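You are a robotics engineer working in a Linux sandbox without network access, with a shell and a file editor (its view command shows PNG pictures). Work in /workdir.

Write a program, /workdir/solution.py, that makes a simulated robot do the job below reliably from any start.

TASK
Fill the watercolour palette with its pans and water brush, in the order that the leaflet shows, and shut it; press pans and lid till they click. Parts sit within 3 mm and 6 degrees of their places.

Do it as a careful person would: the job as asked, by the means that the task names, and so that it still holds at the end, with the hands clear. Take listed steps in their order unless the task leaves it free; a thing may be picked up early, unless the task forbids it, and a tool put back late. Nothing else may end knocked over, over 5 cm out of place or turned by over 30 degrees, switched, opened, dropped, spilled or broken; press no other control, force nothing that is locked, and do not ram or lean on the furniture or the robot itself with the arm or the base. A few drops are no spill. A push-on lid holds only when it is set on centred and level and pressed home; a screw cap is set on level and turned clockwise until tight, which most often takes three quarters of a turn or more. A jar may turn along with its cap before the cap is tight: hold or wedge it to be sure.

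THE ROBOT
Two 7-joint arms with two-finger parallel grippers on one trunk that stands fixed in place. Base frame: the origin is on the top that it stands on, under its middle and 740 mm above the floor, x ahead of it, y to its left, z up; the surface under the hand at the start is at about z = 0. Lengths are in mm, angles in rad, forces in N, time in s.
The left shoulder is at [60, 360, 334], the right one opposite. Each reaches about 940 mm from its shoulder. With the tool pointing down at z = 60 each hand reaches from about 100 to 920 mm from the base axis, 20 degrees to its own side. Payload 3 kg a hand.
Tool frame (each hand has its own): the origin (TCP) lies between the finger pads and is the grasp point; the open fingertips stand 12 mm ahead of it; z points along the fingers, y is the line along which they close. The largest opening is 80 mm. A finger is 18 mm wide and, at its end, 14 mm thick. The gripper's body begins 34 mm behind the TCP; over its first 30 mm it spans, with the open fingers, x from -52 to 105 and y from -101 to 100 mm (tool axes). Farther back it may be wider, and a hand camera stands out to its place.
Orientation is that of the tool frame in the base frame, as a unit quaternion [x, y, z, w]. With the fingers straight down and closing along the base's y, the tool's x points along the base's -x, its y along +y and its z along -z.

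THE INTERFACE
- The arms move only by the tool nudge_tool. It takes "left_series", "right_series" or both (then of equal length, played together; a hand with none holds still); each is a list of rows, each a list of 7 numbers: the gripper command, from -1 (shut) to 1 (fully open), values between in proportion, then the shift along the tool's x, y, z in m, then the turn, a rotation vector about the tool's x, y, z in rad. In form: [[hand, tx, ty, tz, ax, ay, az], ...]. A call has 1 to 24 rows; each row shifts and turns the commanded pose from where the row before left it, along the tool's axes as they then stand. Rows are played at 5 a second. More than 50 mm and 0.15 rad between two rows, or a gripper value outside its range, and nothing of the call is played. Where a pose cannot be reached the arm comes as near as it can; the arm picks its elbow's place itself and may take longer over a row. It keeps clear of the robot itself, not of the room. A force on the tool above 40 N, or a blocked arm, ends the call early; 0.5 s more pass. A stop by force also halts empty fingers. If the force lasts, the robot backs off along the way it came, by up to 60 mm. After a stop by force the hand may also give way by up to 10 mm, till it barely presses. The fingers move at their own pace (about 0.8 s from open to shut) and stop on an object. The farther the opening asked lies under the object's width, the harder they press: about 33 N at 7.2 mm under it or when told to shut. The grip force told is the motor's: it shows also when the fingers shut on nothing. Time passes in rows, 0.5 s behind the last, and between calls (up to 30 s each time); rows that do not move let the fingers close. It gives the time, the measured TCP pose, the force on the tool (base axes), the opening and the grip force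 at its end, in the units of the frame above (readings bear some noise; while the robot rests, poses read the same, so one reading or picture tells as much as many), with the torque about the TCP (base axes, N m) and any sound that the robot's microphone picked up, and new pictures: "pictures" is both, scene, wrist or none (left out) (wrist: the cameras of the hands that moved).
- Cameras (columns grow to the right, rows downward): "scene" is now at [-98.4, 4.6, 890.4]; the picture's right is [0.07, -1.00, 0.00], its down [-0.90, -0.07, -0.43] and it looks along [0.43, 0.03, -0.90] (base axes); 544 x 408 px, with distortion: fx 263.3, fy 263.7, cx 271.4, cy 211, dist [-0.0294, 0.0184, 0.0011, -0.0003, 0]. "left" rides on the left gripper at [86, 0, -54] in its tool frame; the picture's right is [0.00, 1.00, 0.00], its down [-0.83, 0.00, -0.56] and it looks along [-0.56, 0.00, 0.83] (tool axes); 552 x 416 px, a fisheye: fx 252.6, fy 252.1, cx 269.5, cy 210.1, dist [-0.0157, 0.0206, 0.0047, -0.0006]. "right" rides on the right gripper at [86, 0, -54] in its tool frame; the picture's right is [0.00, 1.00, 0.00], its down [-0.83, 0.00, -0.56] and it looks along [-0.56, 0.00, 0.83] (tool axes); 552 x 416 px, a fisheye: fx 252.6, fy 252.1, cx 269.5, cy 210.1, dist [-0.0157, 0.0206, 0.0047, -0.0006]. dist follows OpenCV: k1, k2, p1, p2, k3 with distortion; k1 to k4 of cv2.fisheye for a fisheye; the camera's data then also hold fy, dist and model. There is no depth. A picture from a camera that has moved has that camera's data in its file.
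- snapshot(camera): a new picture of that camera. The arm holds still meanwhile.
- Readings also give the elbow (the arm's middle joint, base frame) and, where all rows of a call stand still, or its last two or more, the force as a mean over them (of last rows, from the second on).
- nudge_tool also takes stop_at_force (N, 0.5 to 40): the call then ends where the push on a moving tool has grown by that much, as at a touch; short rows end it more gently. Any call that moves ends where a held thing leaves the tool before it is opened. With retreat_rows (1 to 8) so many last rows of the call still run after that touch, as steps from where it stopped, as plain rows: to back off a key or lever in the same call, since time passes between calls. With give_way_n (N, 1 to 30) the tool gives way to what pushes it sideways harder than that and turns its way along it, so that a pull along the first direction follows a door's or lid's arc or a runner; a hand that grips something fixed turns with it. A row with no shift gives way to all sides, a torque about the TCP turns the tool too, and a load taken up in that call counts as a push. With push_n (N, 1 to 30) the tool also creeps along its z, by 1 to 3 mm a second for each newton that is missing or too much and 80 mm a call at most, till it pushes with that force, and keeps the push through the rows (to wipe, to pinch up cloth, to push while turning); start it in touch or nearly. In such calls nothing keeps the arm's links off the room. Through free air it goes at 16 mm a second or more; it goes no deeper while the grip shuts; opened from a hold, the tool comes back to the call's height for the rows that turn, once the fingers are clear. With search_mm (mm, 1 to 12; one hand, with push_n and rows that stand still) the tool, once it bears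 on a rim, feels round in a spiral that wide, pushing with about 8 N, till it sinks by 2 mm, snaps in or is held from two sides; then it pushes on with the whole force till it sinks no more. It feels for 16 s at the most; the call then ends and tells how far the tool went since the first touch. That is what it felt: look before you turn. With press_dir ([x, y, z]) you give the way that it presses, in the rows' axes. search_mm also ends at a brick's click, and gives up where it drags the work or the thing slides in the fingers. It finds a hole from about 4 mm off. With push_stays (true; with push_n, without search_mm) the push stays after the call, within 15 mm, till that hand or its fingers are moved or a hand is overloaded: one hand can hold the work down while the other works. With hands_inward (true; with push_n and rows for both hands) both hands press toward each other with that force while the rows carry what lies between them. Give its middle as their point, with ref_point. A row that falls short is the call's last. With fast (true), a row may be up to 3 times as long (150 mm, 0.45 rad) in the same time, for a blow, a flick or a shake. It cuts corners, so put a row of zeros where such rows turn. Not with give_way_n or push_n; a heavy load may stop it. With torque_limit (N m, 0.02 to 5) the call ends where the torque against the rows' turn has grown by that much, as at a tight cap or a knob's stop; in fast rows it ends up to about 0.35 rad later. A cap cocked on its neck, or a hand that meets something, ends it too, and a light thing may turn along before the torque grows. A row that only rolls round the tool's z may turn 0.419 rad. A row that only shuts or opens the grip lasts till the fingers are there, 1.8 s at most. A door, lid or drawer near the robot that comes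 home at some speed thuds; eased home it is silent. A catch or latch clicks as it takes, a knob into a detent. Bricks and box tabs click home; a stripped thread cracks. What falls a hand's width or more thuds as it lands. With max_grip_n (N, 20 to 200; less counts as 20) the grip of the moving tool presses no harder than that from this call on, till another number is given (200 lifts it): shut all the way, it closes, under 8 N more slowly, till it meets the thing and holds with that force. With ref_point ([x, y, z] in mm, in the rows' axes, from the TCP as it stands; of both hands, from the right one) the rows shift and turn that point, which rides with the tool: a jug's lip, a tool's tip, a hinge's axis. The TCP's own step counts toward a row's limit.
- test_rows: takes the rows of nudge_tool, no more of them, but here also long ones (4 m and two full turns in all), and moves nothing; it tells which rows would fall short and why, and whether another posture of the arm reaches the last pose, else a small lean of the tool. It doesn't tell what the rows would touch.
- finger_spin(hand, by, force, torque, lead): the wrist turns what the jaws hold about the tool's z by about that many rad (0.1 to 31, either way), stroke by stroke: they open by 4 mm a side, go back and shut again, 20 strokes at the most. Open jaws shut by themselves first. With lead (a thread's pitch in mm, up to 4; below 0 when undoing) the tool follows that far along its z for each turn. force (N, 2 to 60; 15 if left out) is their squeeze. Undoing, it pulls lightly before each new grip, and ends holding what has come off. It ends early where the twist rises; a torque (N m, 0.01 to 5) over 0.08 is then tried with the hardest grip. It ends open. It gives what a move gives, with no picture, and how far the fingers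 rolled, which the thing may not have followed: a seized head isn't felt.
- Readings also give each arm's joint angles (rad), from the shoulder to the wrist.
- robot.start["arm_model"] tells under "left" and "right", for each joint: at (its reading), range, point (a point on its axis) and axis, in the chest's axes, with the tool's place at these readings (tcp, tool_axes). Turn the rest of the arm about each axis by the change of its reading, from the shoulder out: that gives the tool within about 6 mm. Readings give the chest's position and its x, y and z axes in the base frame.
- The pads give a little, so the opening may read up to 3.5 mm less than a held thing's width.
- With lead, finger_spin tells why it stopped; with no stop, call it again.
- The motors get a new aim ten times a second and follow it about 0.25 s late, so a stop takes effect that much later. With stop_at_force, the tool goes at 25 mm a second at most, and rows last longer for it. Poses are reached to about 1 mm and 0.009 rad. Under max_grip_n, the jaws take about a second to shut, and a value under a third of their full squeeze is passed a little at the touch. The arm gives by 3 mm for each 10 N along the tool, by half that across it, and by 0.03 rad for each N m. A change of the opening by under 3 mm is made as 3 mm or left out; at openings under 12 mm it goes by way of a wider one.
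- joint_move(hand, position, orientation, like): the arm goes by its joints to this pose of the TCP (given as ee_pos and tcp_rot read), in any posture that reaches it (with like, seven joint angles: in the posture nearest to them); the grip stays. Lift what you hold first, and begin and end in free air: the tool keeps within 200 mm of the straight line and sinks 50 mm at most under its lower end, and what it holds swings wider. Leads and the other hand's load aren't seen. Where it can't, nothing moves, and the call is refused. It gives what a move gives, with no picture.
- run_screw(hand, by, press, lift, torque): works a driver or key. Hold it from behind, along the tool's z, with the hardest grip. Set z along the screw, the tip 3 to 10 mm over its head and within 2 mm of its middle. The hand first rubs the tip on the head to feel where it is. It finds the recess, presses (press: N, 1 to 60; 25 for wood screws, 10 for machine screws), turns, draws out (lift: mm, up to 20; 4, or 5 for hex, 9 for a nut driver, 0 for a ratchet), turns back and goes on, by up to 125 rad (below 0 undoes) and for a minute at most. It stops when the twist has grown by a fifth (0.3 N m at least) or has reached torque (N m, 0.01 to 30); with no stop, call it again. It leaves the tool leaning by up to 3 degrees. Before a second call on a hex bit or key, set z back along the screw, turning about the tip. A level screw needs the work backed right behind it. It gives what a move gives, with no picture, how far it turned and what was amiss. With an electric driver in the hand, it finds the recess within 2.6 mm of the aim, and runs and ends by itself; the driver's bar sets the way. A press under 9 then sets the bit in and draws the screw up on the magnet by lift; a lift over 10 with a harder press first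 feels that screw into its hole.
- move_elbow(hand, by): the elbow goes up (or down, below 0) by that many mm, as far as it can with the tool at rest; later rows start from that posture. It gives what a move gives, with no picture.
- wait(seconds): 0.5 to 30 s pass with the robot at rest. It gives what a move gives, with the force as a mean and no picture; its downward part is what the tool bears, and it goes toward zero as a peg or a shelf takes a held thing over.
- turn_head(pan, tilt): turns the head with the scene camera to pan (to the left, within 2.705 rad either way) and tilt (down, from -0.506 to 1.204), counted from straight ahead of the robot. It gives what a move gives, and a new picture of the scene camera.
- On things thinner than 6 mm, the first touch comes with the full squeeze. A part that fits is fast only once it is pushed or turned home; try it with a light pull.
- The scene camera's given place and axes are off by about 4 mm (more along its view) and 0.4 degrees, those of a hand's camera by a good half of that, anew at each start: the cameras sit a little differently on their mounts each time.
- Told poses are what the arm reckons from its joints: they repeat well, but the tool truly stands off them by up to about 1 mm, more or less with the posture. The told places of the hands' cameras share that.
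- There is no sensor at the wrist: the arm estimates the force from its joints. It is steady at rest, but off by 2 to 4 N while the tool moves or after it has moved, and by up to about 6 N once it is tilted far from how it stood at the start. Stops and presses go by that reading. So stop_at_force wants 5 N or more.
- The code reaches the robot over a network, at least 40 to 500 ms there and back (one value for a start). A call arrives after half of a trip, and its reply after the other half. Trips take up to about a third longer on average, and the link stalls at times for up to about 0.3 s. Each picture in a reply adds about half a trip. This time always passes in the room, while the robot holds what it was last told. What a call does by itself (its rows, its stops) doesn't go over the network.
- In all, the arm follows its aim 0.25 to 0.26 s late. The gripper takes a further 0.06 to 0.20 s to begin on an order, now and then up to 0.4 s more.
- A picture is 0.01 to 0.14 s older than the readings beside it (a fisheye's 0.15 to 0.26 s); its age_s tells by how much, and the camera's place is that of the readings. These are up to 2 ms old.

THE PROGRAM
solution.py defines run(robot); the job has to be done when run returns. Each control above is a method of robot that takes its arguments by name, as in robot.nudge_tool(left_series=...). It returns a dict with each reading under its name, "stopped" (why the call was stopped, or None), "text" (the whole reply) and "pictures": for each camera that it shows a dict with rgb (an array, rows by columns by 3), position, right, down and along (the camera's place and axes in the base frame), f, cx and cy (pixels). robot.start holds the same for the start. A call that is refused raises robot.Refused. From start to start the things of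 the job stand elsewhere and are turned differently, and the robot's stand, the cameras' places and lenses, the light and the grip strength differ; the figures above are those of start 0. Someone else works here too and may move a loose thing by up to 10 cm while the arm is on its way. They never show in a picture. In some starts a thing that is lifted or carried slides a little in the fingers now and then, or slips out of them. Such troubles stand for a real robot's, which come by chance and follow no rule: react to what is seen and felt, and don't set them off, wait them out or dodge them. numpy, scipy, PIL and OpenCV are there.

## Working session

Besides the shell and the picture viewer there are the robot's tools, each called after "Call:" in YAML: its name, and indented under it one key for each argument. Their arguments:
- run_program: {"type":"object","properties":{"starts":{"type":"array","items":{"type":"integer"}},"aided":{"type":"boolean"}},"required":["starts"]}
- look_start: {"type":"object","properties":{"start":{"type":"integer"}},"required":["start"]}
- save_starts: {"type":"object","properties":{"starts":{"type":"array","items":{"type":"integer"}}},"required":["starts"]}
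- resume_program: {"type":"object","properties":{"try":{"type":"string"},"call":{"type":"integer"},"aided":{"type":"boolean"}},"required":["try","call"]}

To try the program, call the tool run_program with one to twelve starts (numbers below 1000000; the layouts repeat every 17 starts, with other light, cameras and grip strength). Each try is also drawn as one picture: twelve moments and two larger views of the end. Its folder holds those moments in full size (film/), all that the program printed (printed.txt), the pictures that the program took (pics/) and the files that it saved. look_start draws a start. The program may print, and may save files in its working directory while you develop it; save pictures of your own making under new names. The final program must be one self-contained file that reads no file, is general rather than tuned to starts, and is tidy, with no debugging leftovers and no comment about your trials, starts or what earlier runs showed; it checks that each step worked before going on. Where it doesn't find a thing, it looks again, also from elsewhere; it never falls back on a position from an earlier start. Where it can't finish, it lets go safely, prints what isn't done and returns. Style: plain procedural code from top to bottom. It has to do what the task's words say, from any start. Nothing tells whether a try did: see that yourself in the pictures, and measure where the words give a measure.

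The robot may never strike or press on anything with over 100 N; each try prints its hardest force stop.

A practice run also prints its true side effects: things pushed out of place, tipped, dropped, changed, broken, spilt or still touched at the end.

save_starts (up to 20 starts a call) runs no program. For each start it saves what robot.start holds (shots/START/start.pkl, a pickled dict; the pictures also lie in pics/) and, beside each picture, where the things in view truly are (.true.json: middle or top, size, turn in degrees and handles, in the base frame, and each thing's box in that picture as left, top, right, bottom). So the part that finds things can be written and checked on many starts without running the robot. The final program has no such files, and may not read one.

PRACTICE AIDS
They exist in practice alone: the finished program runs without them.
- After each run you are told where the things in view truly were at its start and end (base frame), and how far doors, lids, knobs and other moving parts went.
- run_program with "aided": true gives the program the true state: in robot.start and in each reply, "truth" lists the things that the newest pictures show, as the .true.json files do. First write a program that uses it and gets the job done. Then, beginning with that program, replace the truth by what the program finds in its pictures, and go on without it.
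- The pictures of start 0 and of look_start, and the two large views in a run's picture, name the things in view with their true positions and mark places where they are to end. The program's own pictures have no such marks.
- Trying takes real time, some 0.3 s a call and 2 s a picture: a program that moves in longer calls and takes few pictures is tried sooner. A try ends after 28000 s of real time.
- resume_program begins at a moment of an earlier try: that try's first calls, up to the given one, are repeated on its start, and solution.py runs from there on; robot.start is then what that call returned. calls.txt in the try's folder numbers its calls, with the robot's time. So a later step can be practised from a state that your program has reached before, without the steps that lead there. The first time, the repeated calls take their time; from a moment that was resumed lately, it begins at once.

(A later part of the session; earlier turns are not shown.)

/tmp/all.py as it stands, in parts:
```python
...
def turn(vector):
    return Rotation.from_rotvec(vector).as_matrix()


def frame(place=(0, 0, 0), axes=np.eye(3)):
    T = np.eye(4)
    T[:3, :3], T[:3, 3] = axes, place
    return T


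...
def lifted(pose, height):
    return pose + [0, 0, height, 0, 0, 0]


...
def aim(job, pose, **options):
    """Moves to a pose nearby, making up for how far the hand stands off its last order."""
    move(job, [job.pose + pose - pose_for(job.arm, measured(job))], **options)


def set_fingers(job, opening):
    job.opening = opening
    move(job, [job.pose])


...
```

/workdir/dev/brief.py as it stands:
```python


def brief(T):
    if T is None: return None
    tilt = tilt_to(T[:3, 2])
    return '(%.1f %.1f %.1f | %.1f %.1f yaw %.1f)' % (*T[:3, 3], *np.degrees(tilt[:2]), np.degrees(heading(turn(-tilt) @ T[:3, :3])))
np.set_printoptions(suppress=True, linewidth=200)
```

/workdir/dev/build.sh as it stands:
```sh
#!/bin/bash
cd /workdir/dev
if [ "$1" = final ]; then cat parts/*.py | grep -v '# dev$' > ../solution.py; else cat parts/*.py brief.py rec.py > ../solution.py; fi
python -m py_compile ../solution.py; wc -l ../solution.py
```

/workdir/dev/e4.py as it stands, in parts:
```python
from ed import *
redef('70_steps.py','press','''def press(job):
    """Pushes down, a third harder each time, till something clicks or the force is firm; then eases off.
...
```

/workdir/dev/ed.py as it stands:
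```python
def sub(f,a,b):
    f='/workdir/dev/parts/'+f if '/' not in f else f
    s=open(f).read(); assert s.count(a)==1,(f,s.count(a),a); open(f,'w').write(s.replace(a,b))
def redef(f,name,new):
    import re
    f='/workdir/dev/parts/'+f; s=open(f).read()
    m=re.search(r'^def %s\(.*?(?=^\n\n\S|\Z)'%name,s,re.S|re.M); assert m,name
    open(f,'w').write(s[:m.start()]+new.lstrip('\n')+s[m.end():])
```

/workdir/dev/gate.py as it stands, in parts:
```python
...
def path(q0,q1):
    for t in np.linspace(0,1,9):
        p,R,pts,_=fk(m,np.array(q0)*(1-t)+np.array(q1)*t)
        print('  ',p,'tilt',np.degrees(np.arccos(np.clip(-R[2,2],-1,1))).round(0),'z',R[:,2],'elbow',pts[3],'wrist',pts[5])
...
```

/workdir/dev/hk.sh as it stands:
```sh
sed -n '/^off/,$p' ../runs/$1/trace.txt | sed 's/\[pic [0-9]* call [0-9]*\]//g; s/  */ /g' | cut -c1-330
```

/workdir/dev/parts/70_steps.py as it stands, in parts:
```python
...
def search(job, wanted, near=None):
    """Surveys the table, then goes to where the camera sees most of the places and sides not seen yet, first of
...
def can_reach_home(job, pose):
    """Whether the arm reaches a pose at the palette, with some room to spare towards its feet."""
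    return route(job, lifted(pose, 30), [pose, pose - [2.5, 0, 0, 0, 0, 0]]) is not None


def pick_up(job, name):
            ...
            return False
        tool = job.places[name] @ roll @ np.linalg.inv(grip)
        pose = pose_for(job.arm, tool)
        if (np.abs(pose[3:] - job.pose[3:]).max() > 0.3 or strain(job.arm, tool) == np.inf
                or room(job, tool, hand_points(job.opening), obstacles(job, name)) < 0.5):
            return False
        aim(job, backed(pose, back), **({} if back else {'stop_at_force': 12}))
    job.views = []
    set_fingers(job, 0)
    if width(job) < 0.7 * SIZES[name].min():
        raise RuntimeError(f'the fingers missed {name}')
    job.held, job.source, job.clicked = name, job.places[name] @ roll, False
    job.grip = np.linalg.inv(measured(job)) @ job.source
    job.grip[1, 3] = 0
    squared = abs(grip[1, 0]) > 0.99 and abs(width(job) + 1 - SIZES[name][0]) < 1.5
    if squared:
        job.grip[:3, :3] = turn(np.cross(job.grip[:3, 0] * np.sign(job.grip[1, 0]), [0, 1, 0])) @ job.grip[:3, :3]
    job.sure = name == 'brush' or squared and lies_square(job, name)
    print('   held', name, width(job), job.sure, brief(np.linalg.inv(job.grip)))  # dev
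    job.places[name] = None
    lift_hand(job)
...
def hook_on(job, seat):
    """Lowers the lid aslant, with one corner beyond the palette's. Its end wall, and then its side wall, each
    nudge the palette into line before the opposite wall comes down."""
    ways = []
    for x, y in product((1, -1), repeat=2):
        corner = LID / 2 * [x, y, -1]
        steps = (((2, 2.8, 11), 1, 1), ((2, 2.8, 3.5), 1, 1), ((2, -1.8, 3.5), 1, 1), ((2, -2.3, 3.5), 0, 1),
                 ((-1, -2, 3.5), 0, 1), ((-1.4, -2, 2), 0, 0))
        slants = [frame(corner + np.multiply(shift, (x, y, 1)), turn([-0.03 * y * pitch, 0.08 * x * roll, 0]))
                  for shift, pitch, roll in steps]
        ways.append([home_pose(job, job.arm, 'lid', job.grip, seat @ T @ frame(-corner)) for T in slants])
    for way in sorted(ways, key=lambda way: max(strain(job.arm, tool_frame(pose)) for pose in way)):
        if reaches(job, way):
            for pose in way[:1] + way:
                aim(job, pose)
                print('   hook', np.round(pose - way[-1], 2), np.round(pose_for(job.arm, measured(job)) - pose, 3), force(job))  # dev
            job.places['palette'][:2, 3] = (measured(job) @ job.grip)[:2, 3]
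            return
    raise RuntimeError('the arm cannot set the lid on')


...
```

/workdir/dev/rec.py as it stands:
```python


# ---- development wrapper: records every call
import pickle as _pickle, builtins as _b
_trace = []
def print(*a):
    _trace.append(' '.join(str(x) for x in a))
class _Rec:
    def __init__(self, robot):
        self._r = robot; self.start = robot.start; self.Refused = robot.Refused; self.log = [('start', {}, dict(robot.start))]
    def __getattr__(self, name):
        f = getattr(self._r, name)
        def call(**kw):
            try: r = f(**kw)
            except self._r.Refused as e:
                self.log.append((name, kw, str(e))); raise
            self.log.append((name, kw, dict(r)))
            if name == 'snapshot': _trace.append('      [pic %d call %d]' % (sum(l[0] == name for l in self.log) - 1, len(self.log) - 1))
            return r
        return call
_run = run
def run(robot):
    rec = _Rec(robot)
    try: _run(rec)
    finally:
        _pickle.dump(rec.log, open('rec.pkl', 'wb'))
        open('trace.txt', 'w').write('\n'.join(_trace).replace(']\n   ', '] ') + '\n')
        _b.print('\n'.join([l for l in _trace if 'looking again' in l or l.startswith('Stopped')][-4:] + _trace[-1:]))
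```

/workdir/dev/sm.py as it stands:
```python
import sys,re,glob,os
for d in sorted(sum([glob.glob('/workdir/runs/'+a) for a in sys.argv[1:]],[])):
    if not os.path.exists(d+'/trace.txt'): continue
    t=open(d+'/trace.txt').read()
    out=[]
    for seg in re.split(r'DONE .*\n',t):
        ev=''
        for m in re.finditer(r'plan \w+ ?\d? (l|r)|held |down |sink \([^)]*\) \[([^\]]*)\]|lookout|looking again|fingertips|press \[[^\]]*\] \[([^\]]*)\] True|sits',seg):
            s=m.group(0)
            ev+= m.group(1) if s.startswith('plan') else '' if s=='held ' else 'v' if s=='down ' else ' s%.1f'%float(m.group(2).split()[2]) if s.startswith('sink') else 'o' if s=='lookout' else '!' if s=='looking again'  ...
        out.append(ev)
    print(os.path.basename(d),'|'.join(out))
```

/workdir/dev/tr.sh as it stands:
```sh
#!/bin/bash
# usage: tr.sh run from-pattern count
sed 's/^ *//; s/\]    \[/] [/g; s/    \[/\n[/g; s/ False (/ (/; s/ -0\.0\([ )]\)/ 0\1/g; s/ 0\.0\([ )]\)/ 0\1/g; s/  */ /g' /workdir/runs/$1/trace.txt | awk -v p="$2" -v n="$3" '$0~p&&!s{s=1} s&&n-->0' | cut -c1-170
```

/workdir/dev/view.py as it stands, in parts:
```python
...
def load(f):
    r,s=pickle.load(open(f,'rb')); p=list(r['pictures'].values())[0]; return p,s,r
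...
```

Call:
resume_program:
  try: "031_start213"
  call: 414
  aided: true

```text
start 213: the program ran to its end; ended at 617 s after 235 calls; force stops 0; side effects: pan lid is still touched; picture: runs/034_start213/film.png
truly, at the start (base frame, mm): water brush middle [436.0, 240.0, 24.0], turned -180.0 degrees; watercolour pan middle [220.0, 41.0, 12.0], turned -45.0 degrees; watercolour pan middle [463.0, 382.0, 12.0], turned 113.0 degrees; watercolour pan middle [281.0, 80.0, 12.0], turned 143.0 degrees; watercolour pan middle [349.0, 466.0, 12.0], turned -176.0 degrees; watercolour pan middle [460.0, 105.0, 12.0], turned 86.0 degrees; watercolour pan middle [346.0, 389.0, 12.0], turned 37.0 degrees; watercolour pan middle [379.0, 103.0, 12.0], turned 68.0 degrees; palette lid middle [360.0, 240.0, 16.0], turned -90.0 degrees; pocket palette leaflet middle [620.0, 181.0, 133.0], turned -87.0 degrees; small board middle [340.0, 240.0, 12.0], turned -90.0 degrees; watercolour palette middle [260.0, 240.0, 11.0], turned -90.0 degrees; yellow t-shirt middle [310.0, -198.0, 18.0], its own corners (two of the hem, then the upper outer ends) [[355.0, -134.0, 1.0], [324.0, -74.0, 2.0], [250.0, -144.0, 44.0], [391.0, -128.0, 16.0]], the middle of its top edge [318.0, -283.0, 34.0], 29% lying open
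truly, at the end (base frame, mm): water brush middle [218.0, 205.0, 18.0], turned -2.0 degrees; watercolour pan middle [245.0, 279.0, 18.0], turned -92.0 degrees; watercolour pan middle [244.0, 254.0, 18.0], turned 88.0 degrees; watercolour pan middle [243.0, 229.0, 18.0], turned 88.0 degrees; watercolour pan middle [242.0, 204.0, 18.0], turned 88.0 degrees; watercolour pan middle [241.0, 179.0, 18.0], turned 88.0 degrees; watercolour pan middle [240.0, 154.0, 18.0], turned -93.0 degrees; watercolour pan middle [239.0, 129.0, 18.0], turned 88.0 degrees; palette lid middle [234.0, 203.0, 36.0], turned -92.0 degrees; watercolour palette middle [234.0, 204.0, 11.0], turned -92.0 degrees; small board middle [340.0, 240.0, 12.0], turned -90.0 degrees; pocket palette leaflet middle [620.0, 181.0, 133.0], turned -87.0 degrees; yellow t-shirt middle [310.0, -198.0, 18.0], its own corners (two of the hem, then the upper outer ends) [[355.0, -134.0, 1.0], [324.0, -74.0, 2.0], [250.0, -144.0, 44.0], [391.0, -128.0, 16.0]], the middle of its top edge [318.0, -283.0, 34.0], 29% lying open
       [([234.0, 204.0, 20.0], -92.0, 0), ([235.0, 205.0, 11.0], -92.0, 0)] [235.6 203.9  20.3] [2.4 2.3 6.1] False
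```

```bash
cd /workdir/dev; ./hk.sh 034_start213 | grep -v '^ grip' | sed 's/\[[^]]*\]\[[^]]*\]//g'
```

```text
off [ 1.5855217 -0.72356636] grip lid 0.97 148 (-0.1 0.0 0.1 | 0.1 0.0 yaw 0.1)
ERR deep (1.2, 1.8, 0, 0.015)
 [-0.02 0.11]      [([260.0, 241.0, 20.0], -90.0, 1), ([260.0, 242.0, 11.0], -90.0, 0)] [261.8 240.9 20.3] [1.9 1.7 3.2] False
ERR deep (-1.2, -1.8, 0, 0.015)
 [-0.02 0.11]      [([257.0, 237.0, 21.0], -90.0, 1), ([258.0, 238.0, 11.0], -90.0, 0)] [258.6 237.1 20.7] [4.5 0.2 3.5] False
ERR deep (1.2, -1.8, 0.008, -0.015)
 [-0.06 0.11]      [([256.0, 232.0, 20.0], -90.0, 0), ([257.0, 232.0, 11.0], -90.0, 0)] [257.9 232.2 19.9] [4.4 0.3 2.7] False
ERR deep (-1.2, 1.8, -0.008, -0.015)
 [-0.05 0.11]      [([253.0, 232.0, 20.0], -91.0, 0), ([253.0, 231.0, 11.0], -91.0, 0)] [254.7 231.2 20.6] [ 4.7 -1.1 2.3] False
ERR deep (0, 2.2, 0, 0.02)
 [-0.02 0.11]      [([251.0, 231.0, 21.0], -91.0, 1), ([252.0, 231.0, 11.0], -91.0, 0)] [252.8 230.5 21. ] [ 4.1 -0.6 2.6] False
ERR deep (0, -2.2, 0, 0.02)
 [-0.01 0.11]      [([249.0, 226.0, 21.0], -92.0, 1), ([249.0, 227.0, 11.0], -92.0, 0)] [250.7 225.4 20.3] [3.4 0.3 4.8] False
ERR deep (0, -2.2, 0, -0.02)
 [-0.05 0.11]      [([248.0, 221.0, 20.0], -92.0, 0), ([248.0, 221.0, 11.0], -92.0, 0)] [249.4 221. 20.4] [ 5.4 -5. 6.6] False
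ERR deep (0, 0, 0.015, 0.01)
 [-0.03 0.11]      [([245.0, 219.0, 21.0], -91.0, 1), ([245.0, 219.0, 11.0], -91.0, 0)] [246.8 218.4 20.5] [4.1 1.9 4.1] False
ERR deep (0, 0, -0.015, -0.01)
 [-0.05 0.11]      [([243.0, 215.0, 20.0], -92.0, 0), ([243.0, 215.0, 11.0], -92.0, 0)] [244.1 215.1 20.2] [ 4.6 -1.3 4.4] False
ERR deep (0, 0, 0, 0.028)
 [-0.02 0.11]      [([241.0, 213.0, 21.0], -92.0, 1), ([242.0, 213.0, 11.0], -92.0, 0)] [243. 212. 21.4] [5. 2.6 6.1] False
ERR deep (0, 0, 0, -0.028)
 [-0.06 0.11]      [([240.0, 210.0, 20.0], -92.0, 1), ([240.0, 210.0, 11.0], -92.0, 0)] [241.2 210.2 20.6] [5.5 0.1 4.7] False
ERR deep (-1.8, 0, 0, 0)
 [-0.04 0.11]      [([235.0, 207.0, 20.0], -92.0, 0), ([235.0, 207.0, 11.0], -92.0, 0)] [236.4 206.9 20. ] [4.3 3. 1.3] False
ERR deep (1.8, 0, 0, 0)
 [-0.04 0.11]      [([234.0, 204.0, 20.0], -92.0, 0), ([235.0, 205.0, 11.0], -92.0, 0)] [235.6 203.9 20.3] [2.4 2.3 6.1] False
```

```bash
cd /workdir/dev; python - <<'E'
from ed import *
sub('70_steps.py',"""        steps = (((2, 2.8, 11), 1, 1), ((2, 2.8, 3.5), 1, 1), ((2, -1.8, 3.5), 1, 1), ((2, -2.3, 3.5), 0, 1),
                 ((-1, -2, 3.5), 0, 1), ((-1.4, -2, 2), 0, 0))
        slants = [frame(corner + np.multiply(shift, (x, y, 1)), turn([-0.03 * y * pitch, 0.08 * x * roll, 0]))
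""","""        steps = (((2.5, 3.2, 11), 1, 1), ((2.5, 3.2, 1), 1, 1), ((2.5, -2, 1), 1, 1), ((2.5, -2.4, 2), 0, 1),
                 ((-1.9, -2.2, 2), 0, 1), ((-2.2, -2, 2), 0, 0))
        slants = [frame(corner + np.multiply(shift, (x, y, 1)), turn([-0.045 * y * pitch, 0.11 * x * roll, 0]))
""")
sub('70_steps.py',"""    set_fingers(job, 0)
    for gap in (9, -depth):
        aim(job, lifted(pose, gap))
""","""    set_fingers(job, 0)
    aim(job, lifted(pose, 9))
    with suppress(RuntimeError):
        aim(job, lifted(pose, -depth), stop_at_force=15)
""")
sub('70_steps.py',"pose - [2.5, 0, 0, 0, 0, 0]","pose - [3, 0, 0, 0, 0, 0]")
E
./tr.sh 031_start214 'DONE pan 4' 45 | cut -c1-150;  ./tr.sh 031_start218 'DONE pan 2' 22 | cut -c1-150; ./tr.sh 031_start210 'DONE pan 5' 25 | cut -c1-150
```

```text
DONE pan 4 306.7
plan pan 5 left 7.09 [201.93 525.65 22.4 -0.19 0.49 0.38] 39 None
[pic 43 call 268] refit pan 5 0.92 (198.8 522.1 8.6 | -6.2 18.7 yaw 107.9)
plan pan 5 left 7.22 [205.3 524.24 21.65 -0.15 0.45 0.31] 39 None
[pic 44 call 273] refit pan 5 0.89 (198.8 522.1 9.1 | -8.1 18.3 yaw 107.1)
refit pan 5 0.9 (198.8 522.0 9.0 | -8.5 18.2 yaw 107.1)
[pic 45 call 276] refit pan 5 0.92 (201.4 523.0 6.1 | 0 0 yaw 107.8)
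refit pan 5 0.9 (201.3 522.9 6.1 | 0 0 yaw 107.8)
plan pan 5 left 7.5 [200.72 524.85 22.59 -0.62 -0.2 1.88] 28 None
[pic 46 call 281] refit pan 5 0.92 (202.8 524.4 9.9 | 13.2 -26.6 yaw 106.8)
refit pan 5 0.9 (203.1 523.5 9.9 | 7.7 -29.5 yaw 108.3)
plan pan 5 left 8.46 [197.83 522.95 22.37 -0.4 0.24 0.57] 44 None
[pic 47 call 286] refit pan 5 0.99 (201.4 523.1 6.0 | 0 -0.0 yaw 108.2)
refit pan 5 0.92 (201.4 523.1 6.1 | 0 0 yaw 108.0)
plan pan 5 left 7.74 [202.92 524.34 22.47 -0.32 0.41 0.66] 44 None
[pic 48 call 291] refit pan 5 0.91 (198.7 522.6 8.8 | -6.6 19.5 yaw 108.2)
refit pan 5 0.91 (201.3 523.3 6.1 | 0 0 yaw 108.1)
[pic 49 call 294] refit pan 5 0.92 (201.3 523.4 6.1 | 0 0 yaw 108.1)
refit pan 5 0.92 (201.3 523.4 6.1 | 0 0 yaw 108.1)
held pan 5 29.0 (0.7 -2.0 16.5 | -141.3 -50.7 yaw -70.6)
down pan 5 [298.53 227.96 29.59 0.52 -0.01 -1.58] [pic 50 call 306] refit pan 5 0.92 (297.4 235.0 12.1 | 0 0.0 yaw 0.1)
plan pan 5 right 2.45 [297.36 234.98 23.06 0. 0. 1.57] 45 [268.25 365.2 28.72 0.01 -0. 1.56] [pic 51 call 316] refit pan 5 1.0 (297.8 235.2 12.0 | 0 -
[pic 52 call 319] refit pan 5 0.99 (298.1 235.3 12.0 | -0.1 0 yaw -0.4)
held pan 5 29.3 True (-0.0 0.2 10.1 | 180.0 0 yaw 90.0)
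[pic 53 call 324] grip pan 5 0.95 38 (-0.0 0.5 0 | -0.1 0 yaw 0)
[pic 54 call 328] grip pan 5 1.0 40 (0.0 0.1 0 | -0.1 0 yaw 0)
refit palette 0.75 (260.9 390.3 10.9 | 0.3 -0.1 yaw -0.6)
[pic 55 call 331] grip pan 5 1.0 40 (0.0 -0.1 0 | -0.2 0 yaw 0)
refit palette 0.72 (260.6 390.5 10.6 | 0.5 -0.2 yaw -0.6)
sink (0, 0, 0) [-0.128 0.255 1.29 -0.001 -0.006 -0.007] [0.3, 3.1, 0.0] press [268.9, 363.9, 29.3] [1.4 4. 1.6] False
press [268.9, 363.8, 29.2] [-0.8 2.5 3.7] False
press [269.1, 364.1, 29.2] [0.8 1.8 5.3] False
press [269.0, 363.8, 29.1] [0.7 2.3 6.9] False
press [269.0, 363.8, 29.1] [0.3 1.1 8.8] False
press [269.1, 363.9, 29.0] [-0.3 -0.9 12.2] False
press [268.9, 364.1, 28.4] [ 0.2 -1.7 13. ] False
press [269.0, 364.1, 28.4] [-1.2 -1.7 17. ] False
press [269.0, 364.1, 28.4] [-0.3 -2.7 21.8] False
press [269.0, 364.2, 28.3] [-2. -4.5 28.8] False
[pic 56 call 353] refit palette 0.77 (261.0 390.1 11.6 | 0.2 -0.1 yaw -0.5)
refit pan 5 0.93 (267.5 365.5 19.1 | 0 -0.0 yaw -0.8)
sits pan 5 (-1.0 0.5 0.6 | -0.2 0.1 yaw -0.2)
fingertips 0.08814973881296595 [-2. -1.9 5.1]
DONE pan 5 419.5
plan pan 6 left 5.45 [222.92 578.16 22.02 -0.23 0.13 1.06] 34 None
DONE pan 2 134.0
plan pan 3 left 3.66 [398.46 550.41 26.08 0.7 0.36 -1.1 ] 45 [268.95 417.19 33.11 -0.79 0.01 1.56] [pic 22 call 133] refit pan 3 1.0 (397.9 552.1 12.2
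[pic 23 call 136] refit pan 3 1.0 (398.0 552.0 12.3 | 0 0 yaw 28.7)
held pan 3 29.2 True (-0.0 -1.3 13.6 | -135.1 0 yaw -90.0)
[pic 24 call 141] grip pan 3 1.0 40 (0.0 -0.5 0 | 0 0 yaw 0)
[pic 25 call 146] grip pan 3 1.0 40 (0.0 -0.1 0 | 0 0 yaw 0)
refit palette 0.79 (261.2 390.2 12.2 | 0 0 yaw -0.6)
[pic 26 call 149] grip pan 3 1.0 40 (-0.0 0 0.0 | 0 0 yaw 0)
refit palette 0.77 (260.9 390.3 12.1 | 0.2 -0.1 yaw -0.6)
sink (0, 0, 0) [ 0.217 -0.308 1.178 -0.007 0.003 -0.007] [-2.8, 0.5, -0.1] press [269.2, 416.7, 32.3] [-1.2 0. 2.3] False
press [269.2, 416.6, 32.2] [-4.1 1. 8.2] False
press [269.2, 416.8, 32.0] [-3.8 -1.1 12.9] False
press [269.0, 417.0, 31.1] [-4.5 -0.2 18.2] False
press [269.1, 417.0, 31.1] [-5. -0.8 24.1] False
press [269.1, 417.0, 31.1] [-3.4 -1.2 32.6] True
[pic 27 call 167] refit palette 0.71 (261.9 390.0 12.8 | 0 0.1 yaw -0.7)
refit pan 3 0.93 (269.9 414.9 20.2 | 0 -0.0 yaw 178.8)
sits pan 3 (-0.1 0 0.4 | 0 -0.1 yaw 179.5)
DONE pan 3 177.9
plan pan 4 left 5.96 [229.08 592.25 21.25 -0.05 0.12 0.37] 45 None
[pic 28 call 172] refit pan 4 1.0 (227.8 591.6 12.2 | 0 0 yaw 110.2)
[pic 29 call 175] refit pan 4 1.0 (228.1 591.6 12.4 | 0 0 yaw 109.9)
DONE pan 5 440.2
plan pan 6 right 1.26 [454.3 316.07 26.32 0.42 -0.31 4.07] 45 [270.3 145.93 31.74 -0.52 0. 1.57] [pic 47 call 299] refit pan 6 1.0 (455.2 316.9 12.2 |
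[pic 48 call 302] refit pan 6 0.93 (455.5 317.2 12.1 | 0 0 yaw -37.0)
held pan 6 29.1 True (-0.0 -2.3 13.4 | -149.8 0 yaw -90.0)
[pic 49 call 307] grip pan 6 1.0 40 (0.0 -1.2 0 | -0.1 0 yaw 0)
[pic 50 call 312] grip pan 6 1.0 40 (0.0 -0.1 0 | -0.1 0 yaw 0)
refit palette 0.75 (262.7 193.8 11.3 | 0.2 0 yaw -0.2)
[pic 51 call 315] grip pan 6 1.0 40 (0.0 0 0 | -0.1 0 yaw 0)
refit palette 0.74 (262.6 193.8 11.4 | 0.2 0 yaw -0.1)
sink (0, 0, 0) [ 0.004 0.205 0.106 -0.006 0.003 0.002] [-0.7, 1.1, 3.9] press [269.8, 144.5, 32.1] [-0.6 0.1 3.8] False
press [269.8, 144.6, 32.1] [-1.3 0.9 6. ] False
press [269.8, 144.6, 32.0] [-1.7 -0.3 8.8] False
press [269.8, 144.8, 31.9] [-2.5 -2.2 13.7] False
press [269.7, 145.0, 31.1] [-1.3 -4.1 12.6] False
press [269.8, 145.1, 31.0] [-3.7 -2.7 15.7] False
press [269.8, 145.1, 31.0] [-2.3 -4.1 20.8] False
press [269.8, 145.1, 31.0] [-3.2 -4.1 25.6] False
press [269.9, 145.3, 30.9] [-2.2 -6.8 33.6] False
[pic 52 call 336] refit palette 0.69 (263.0 194.3 11.6 | 0.1 -0.1 yaw -0.1)
refit pan 6 0.93 (271.6 144.7 19.1 | 0 0.0 yaw 178.4)
sits pan 6 (0.9 0.4 0.6 | -0.1 0.1 yaw 178.5)
fingertips -0.7883861365500735 [-1.3 0.5 2.8]
DONE pan 6 512.9
plan pan 7 right 9.56 [202.41 378.13 20.02 0.04 0.39 3.04] 45 None
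[pic 53 call 348] refit pan 7 0.48 (200.6 377.7 9.5 | -9.0 -89.5 yaw -95.7)
```

```bash
cd /workdir/dev; cat > t39.py <<'E'
import glob,re,pickle,numpy as np,os,collections
cnt=collections.Counter()
for d in sorted(glob.glob('/workdir/runs/02[167]_*')+glob.glob('/workdir/runs/031_*')):
    log=pickle.load(open(d+'/rec.pkl','rb')); o=[]
    for i,(n,kw,r) in enumerate(log):
        if isinstance(r,dict):
            m=re.search(r'heard[^\n]*',r.get('text',''))
            if m: o.append('%d:%s'%(i,m.group(0)[7:40])); cnt[re.sub(r'[\d.]+','#',m.group(0))]+=1
    s=sum('snap' in x for x in o)
    if s!=8: print(os.path.basename(d),s,o)
print(cnt)
E
python t39.py; sed -n 1,40p ../runs/031_start214/printed.txt | cut -c1-300; ls ../runs/031_start214
```

```text
021_start11 7 ['72:snap', '151:snap', '215:snap', '277:snap', '317:snap', '383:snap', '487:snap']
027_start109 9 ['90:snap', '246:snap', '304:snap', '369:snap', '407:snap', '472:snap', '491:pop', '576:snap', '613:snap', '690:snap']
027_start112 7 ['65:snap', '120:snap', '173:snap', '239:snap', '312:snap', '375:snap', '438:snap']
027_start118 9 ['89:snap', '147:snap', '185:snap', '251:snap', '291:snap', '356:snap', '393:snap', '394:pop', '412:snap', '485:snap']
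Counter({'heard: snap': 352, 'heard: pop': 2})
The palette is filled and shut.
calls.txt
film
film.png
pics
printed.txt
rec.pkl
solution.py
trace.txt
```

```bash
cd /workdir/dev; cat > t39.py <<'E'
import glob,re,pickle,numpy as np,os,collections,sys
for run,a,b in (('031_start214',332,360),('031_start210',316,343)):
    d='/workdir/runs/'+run
    log=pickle.load(open(d+'/rec.pkl','rb'))
    for i in range(a,b):
        n,kw,r=log[i]
        if n!='test_rows' and n!='snapshot': print(i,n,round(r['t'],1),r['right_ee_pos'],r['right_force'],r['right_gripper_width'],re.findall('heard[^\n]*',r['text']))
E
python t39.py; grep -n "fingertips" ../runs/02[167]_*/trace.txt | cut -c1-150; python sm.py 021_start11
```

```text
332 nudge_tool 397.1 [268.2, 363.4, 35.0] [0.1, 0.7, -0.7] 29.3 []
333 nudge_tool 397.9 [269.3, 364.0, 36.2] [-0.6, 0.3, -0.9] 29.3 []
334 nudge_tool 398.7 [268.9, 364.2, 33.7] [-0.3, 0.8, -1.3] 29.3 []
335 nudge_tool 399.5 [268.7, 364.0, 29.8] [0.3, 3.1, 0.0] 29.3 []
336 nudge_tool 400.3 [268.9, 363.9, 29.3] [1.4, 4.0, 1.6] 29.3 []
337 nudge_tool 401.1 [268.9, 363.8, 29.2] [-0.8, 2.5, 3.7] 29.3 []
338 nudge_tool 401.9 [269.1, 364.1, 29.2] [0.8, 1.8, 5.3] 29.3 []
339 nudge_tool 402.7 [269.0, 363.8, 29.1] [0.7, 2.3, 6.9] 29.3 []
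340 nudge_tool 403.5 [269.0, 363.8, 29.1] [0.3, 1.1, 8.8] 29.3 []
341 nudge_tool 404.3 [269.1, 363.9, 29.0] [-0.3, -0.9, 12.2] 29.3 []
342 nudge_tool 405.1 [268.9, 364.1, 28.4] [0.2, -1.7, 13.0] 29.3 []
343 nudge_tool 405.9 [269.0, 364.1, 28.4] [-1.2, -1.7, 17.0] 29.3 []
344 nudge_tool 406.7 [269.0, 364.1, 28.4] [-0.3, -2.7, 21.8] 29.3 []
345 nudge_tool 407.5 [269.0, 364.2, 28.3] [-2.0, -4.5, 28.8] 29.3 []
346 nudge_tool 408.3 [269.0, 364.1, 28.4] [0.9, -1.2, 10.8] 29.3 []
347 nudge_tool 410.2 [268.9, 364.0, 29.1] [-0.9, 0.9, -1.5] 38.2 []
348 nudge_tool 411.2 [268.4, 362.5, 66.3] [-0.8, 0.9, -0.9] 38.2 []
351 nudge_tool 413.1 [268.8, 364.7, 63.1] [-1.0, 1.0, -1.5] 79.9 []
352 wait 414.3 [268.9, 364.7, 63.3] [-0.9, 0.9, -1.4] 79.9 []
354 nudge_tool 416.1 [268.8, 364.7, 63.2] [-1.1, 1.0, -1.5] 0.0 []
355 nudge_tool 416.9 [268.5, 364.5, 45.7] [-1.1, 0.5, 0.1] 0.0 []
356 nudge_tool 417.7 [268.7, 364.1, 36.4] [-2.0, -1.9, 5.1] 0.0 ['heard: snap']
357 nudge_tool 418.5 [268.7, 364.2, 36.4] [-0.5, -0.9, 3.2] 0.0 []
358 nudge_tool 419.5 [269.3, 364.6, 50.9] [-0.8, 0.6, -1.3] 0.0 []
316 nudge_tool 481.2 [269.3, 143.5, 38.1] [-0.4, 0.7, 0.7] 29.1 []
317 nudge_tool 482.4 [270.3, 144.8, 40.6] [-1.6, 0.2, 0.2] 29.1 []
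318 nudge_tool 483.6 [269.2, 144.1, 37.8] [-0.1, -1.4, 0.1] 29.1 []
319 nudge_tool 484.7 [269.7, 144.4, 32.1] [-0.7, 1.1, 3.9] 29.1 []
320 nudge_tool 486.0 [269.8, 144.5, 32.1] [-0.6, 0.1, 3.8] 29.1 []
321 nudge_tool 487.1 [269.8, 144.6, 32.1] [-1.3, 0.9, 6.0] 29.1 []
322 nudge_tool 488.3 [269.8, 144.6, 32.0] [-1.7, -0.3, 8.8] 29.1 []
323 nudge_tool 489.5 [269.8, 144.8, 31.9] [-2.5, -2.2, 13.7] 29.1 []
324 nudge_tool 490.6 [269.7, 145.0, 31.1] [-1.3, -4.1, 12.6] 29.1 []
325 nudge_tool 491.8 [269.8, 145.1, 31.0] [-3.7, -2.7, 15.7] 29.1 []
326 nudge_tool 493.0 [269.8, 145.1, 31.0] [-2.3, -4.1, 20.8] 29.1 []
327 nudge_tool 494.2 [269.8, 145.1, 31.0] [-3.2, -4.1, 25.6] 29.1 []
328 nudge_tool 495.5 [269.9, 145.3, 30.9] [-2.2, -6.8, 33.6] 29.1 []
329 nudge_tool 496.8 [269.9, 145.3, 31.0] [-1.2, -0.8, 12.7] 29.1 []
330 nudge_tool 499.1 [269.7, 145.1, 32.3] [-1.0, -0.9, -0.3] 38.1 []
331 nudge_tool 500.5 [269.2, 143.2, 70.7] [1.8, -0.1, -0.1] 38.1 []
334 nudge_tool 503.7 [269.6, 145.3, 67.0] [-0.4, -1.9, 1.3] 80.0 []
335 wait 505.3 [269.7, 145.3, 67.1] [-0.4, -1.9, 1.4] 80.0 []
337 nudge_tool 508.0 [269.7, 145.3, 67.0] [-0.4, -1.8, 1.4] 0.0 []
338 nudge_tool 509.2 [269.2, 141.7, 48.8] [-2.1, -1.0, 1.1] 0.0 []
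339 nudge_tool 510.4 [270.4, 142.2, 39.4] [-1.3, 0.5, 2.8] 0.0 ['heard: snap']
340 nudge_tool 511.6 [270.3, 142.2, 39.4] [-0.8, 0.8, 2.3] 0.0 []
341 nudge_tool 512.9 [270.2, 141.3, 54.7] [-0.3, 0.4, -0.3] 0.0 []
../runs/021_start11/trace.txt:175:   fingertips 0.33888857171667297
../runs/021_start11/trace.txt:216:   fingertips 4.125760700238409
../runs/021_start7/trace.txt:198:   fingertips 2.966205378423787
../runs/021_start7/trace.txt:250:   fingertips 2.9729033267313127
../runs/026_start11/trace.txt:34:   fingertips -0.16045480587663263
../runs/027_start118/trace.txt:157:   fingertips -0.39096948489795125
021_start11 ol s0.7 c34|lvlvl s1.1 c17|rvl s1.4 c16|lvr s1.6 c20|r s2.0 c16|lvr s1.4 c19|lv!lvr!F c19|r|r s5.7 s4.8Fr!oooor!ooooooooorrvl!rvr!oooooooo!oo!oo!oo!ooolro!o!ooooooorooooooo!oo!o!o!ooorv!r
```

```bash
cd /workdir/dev; ./build.sh; cp -r parts parts_v035
```

```text
1597 ../solution.py
```

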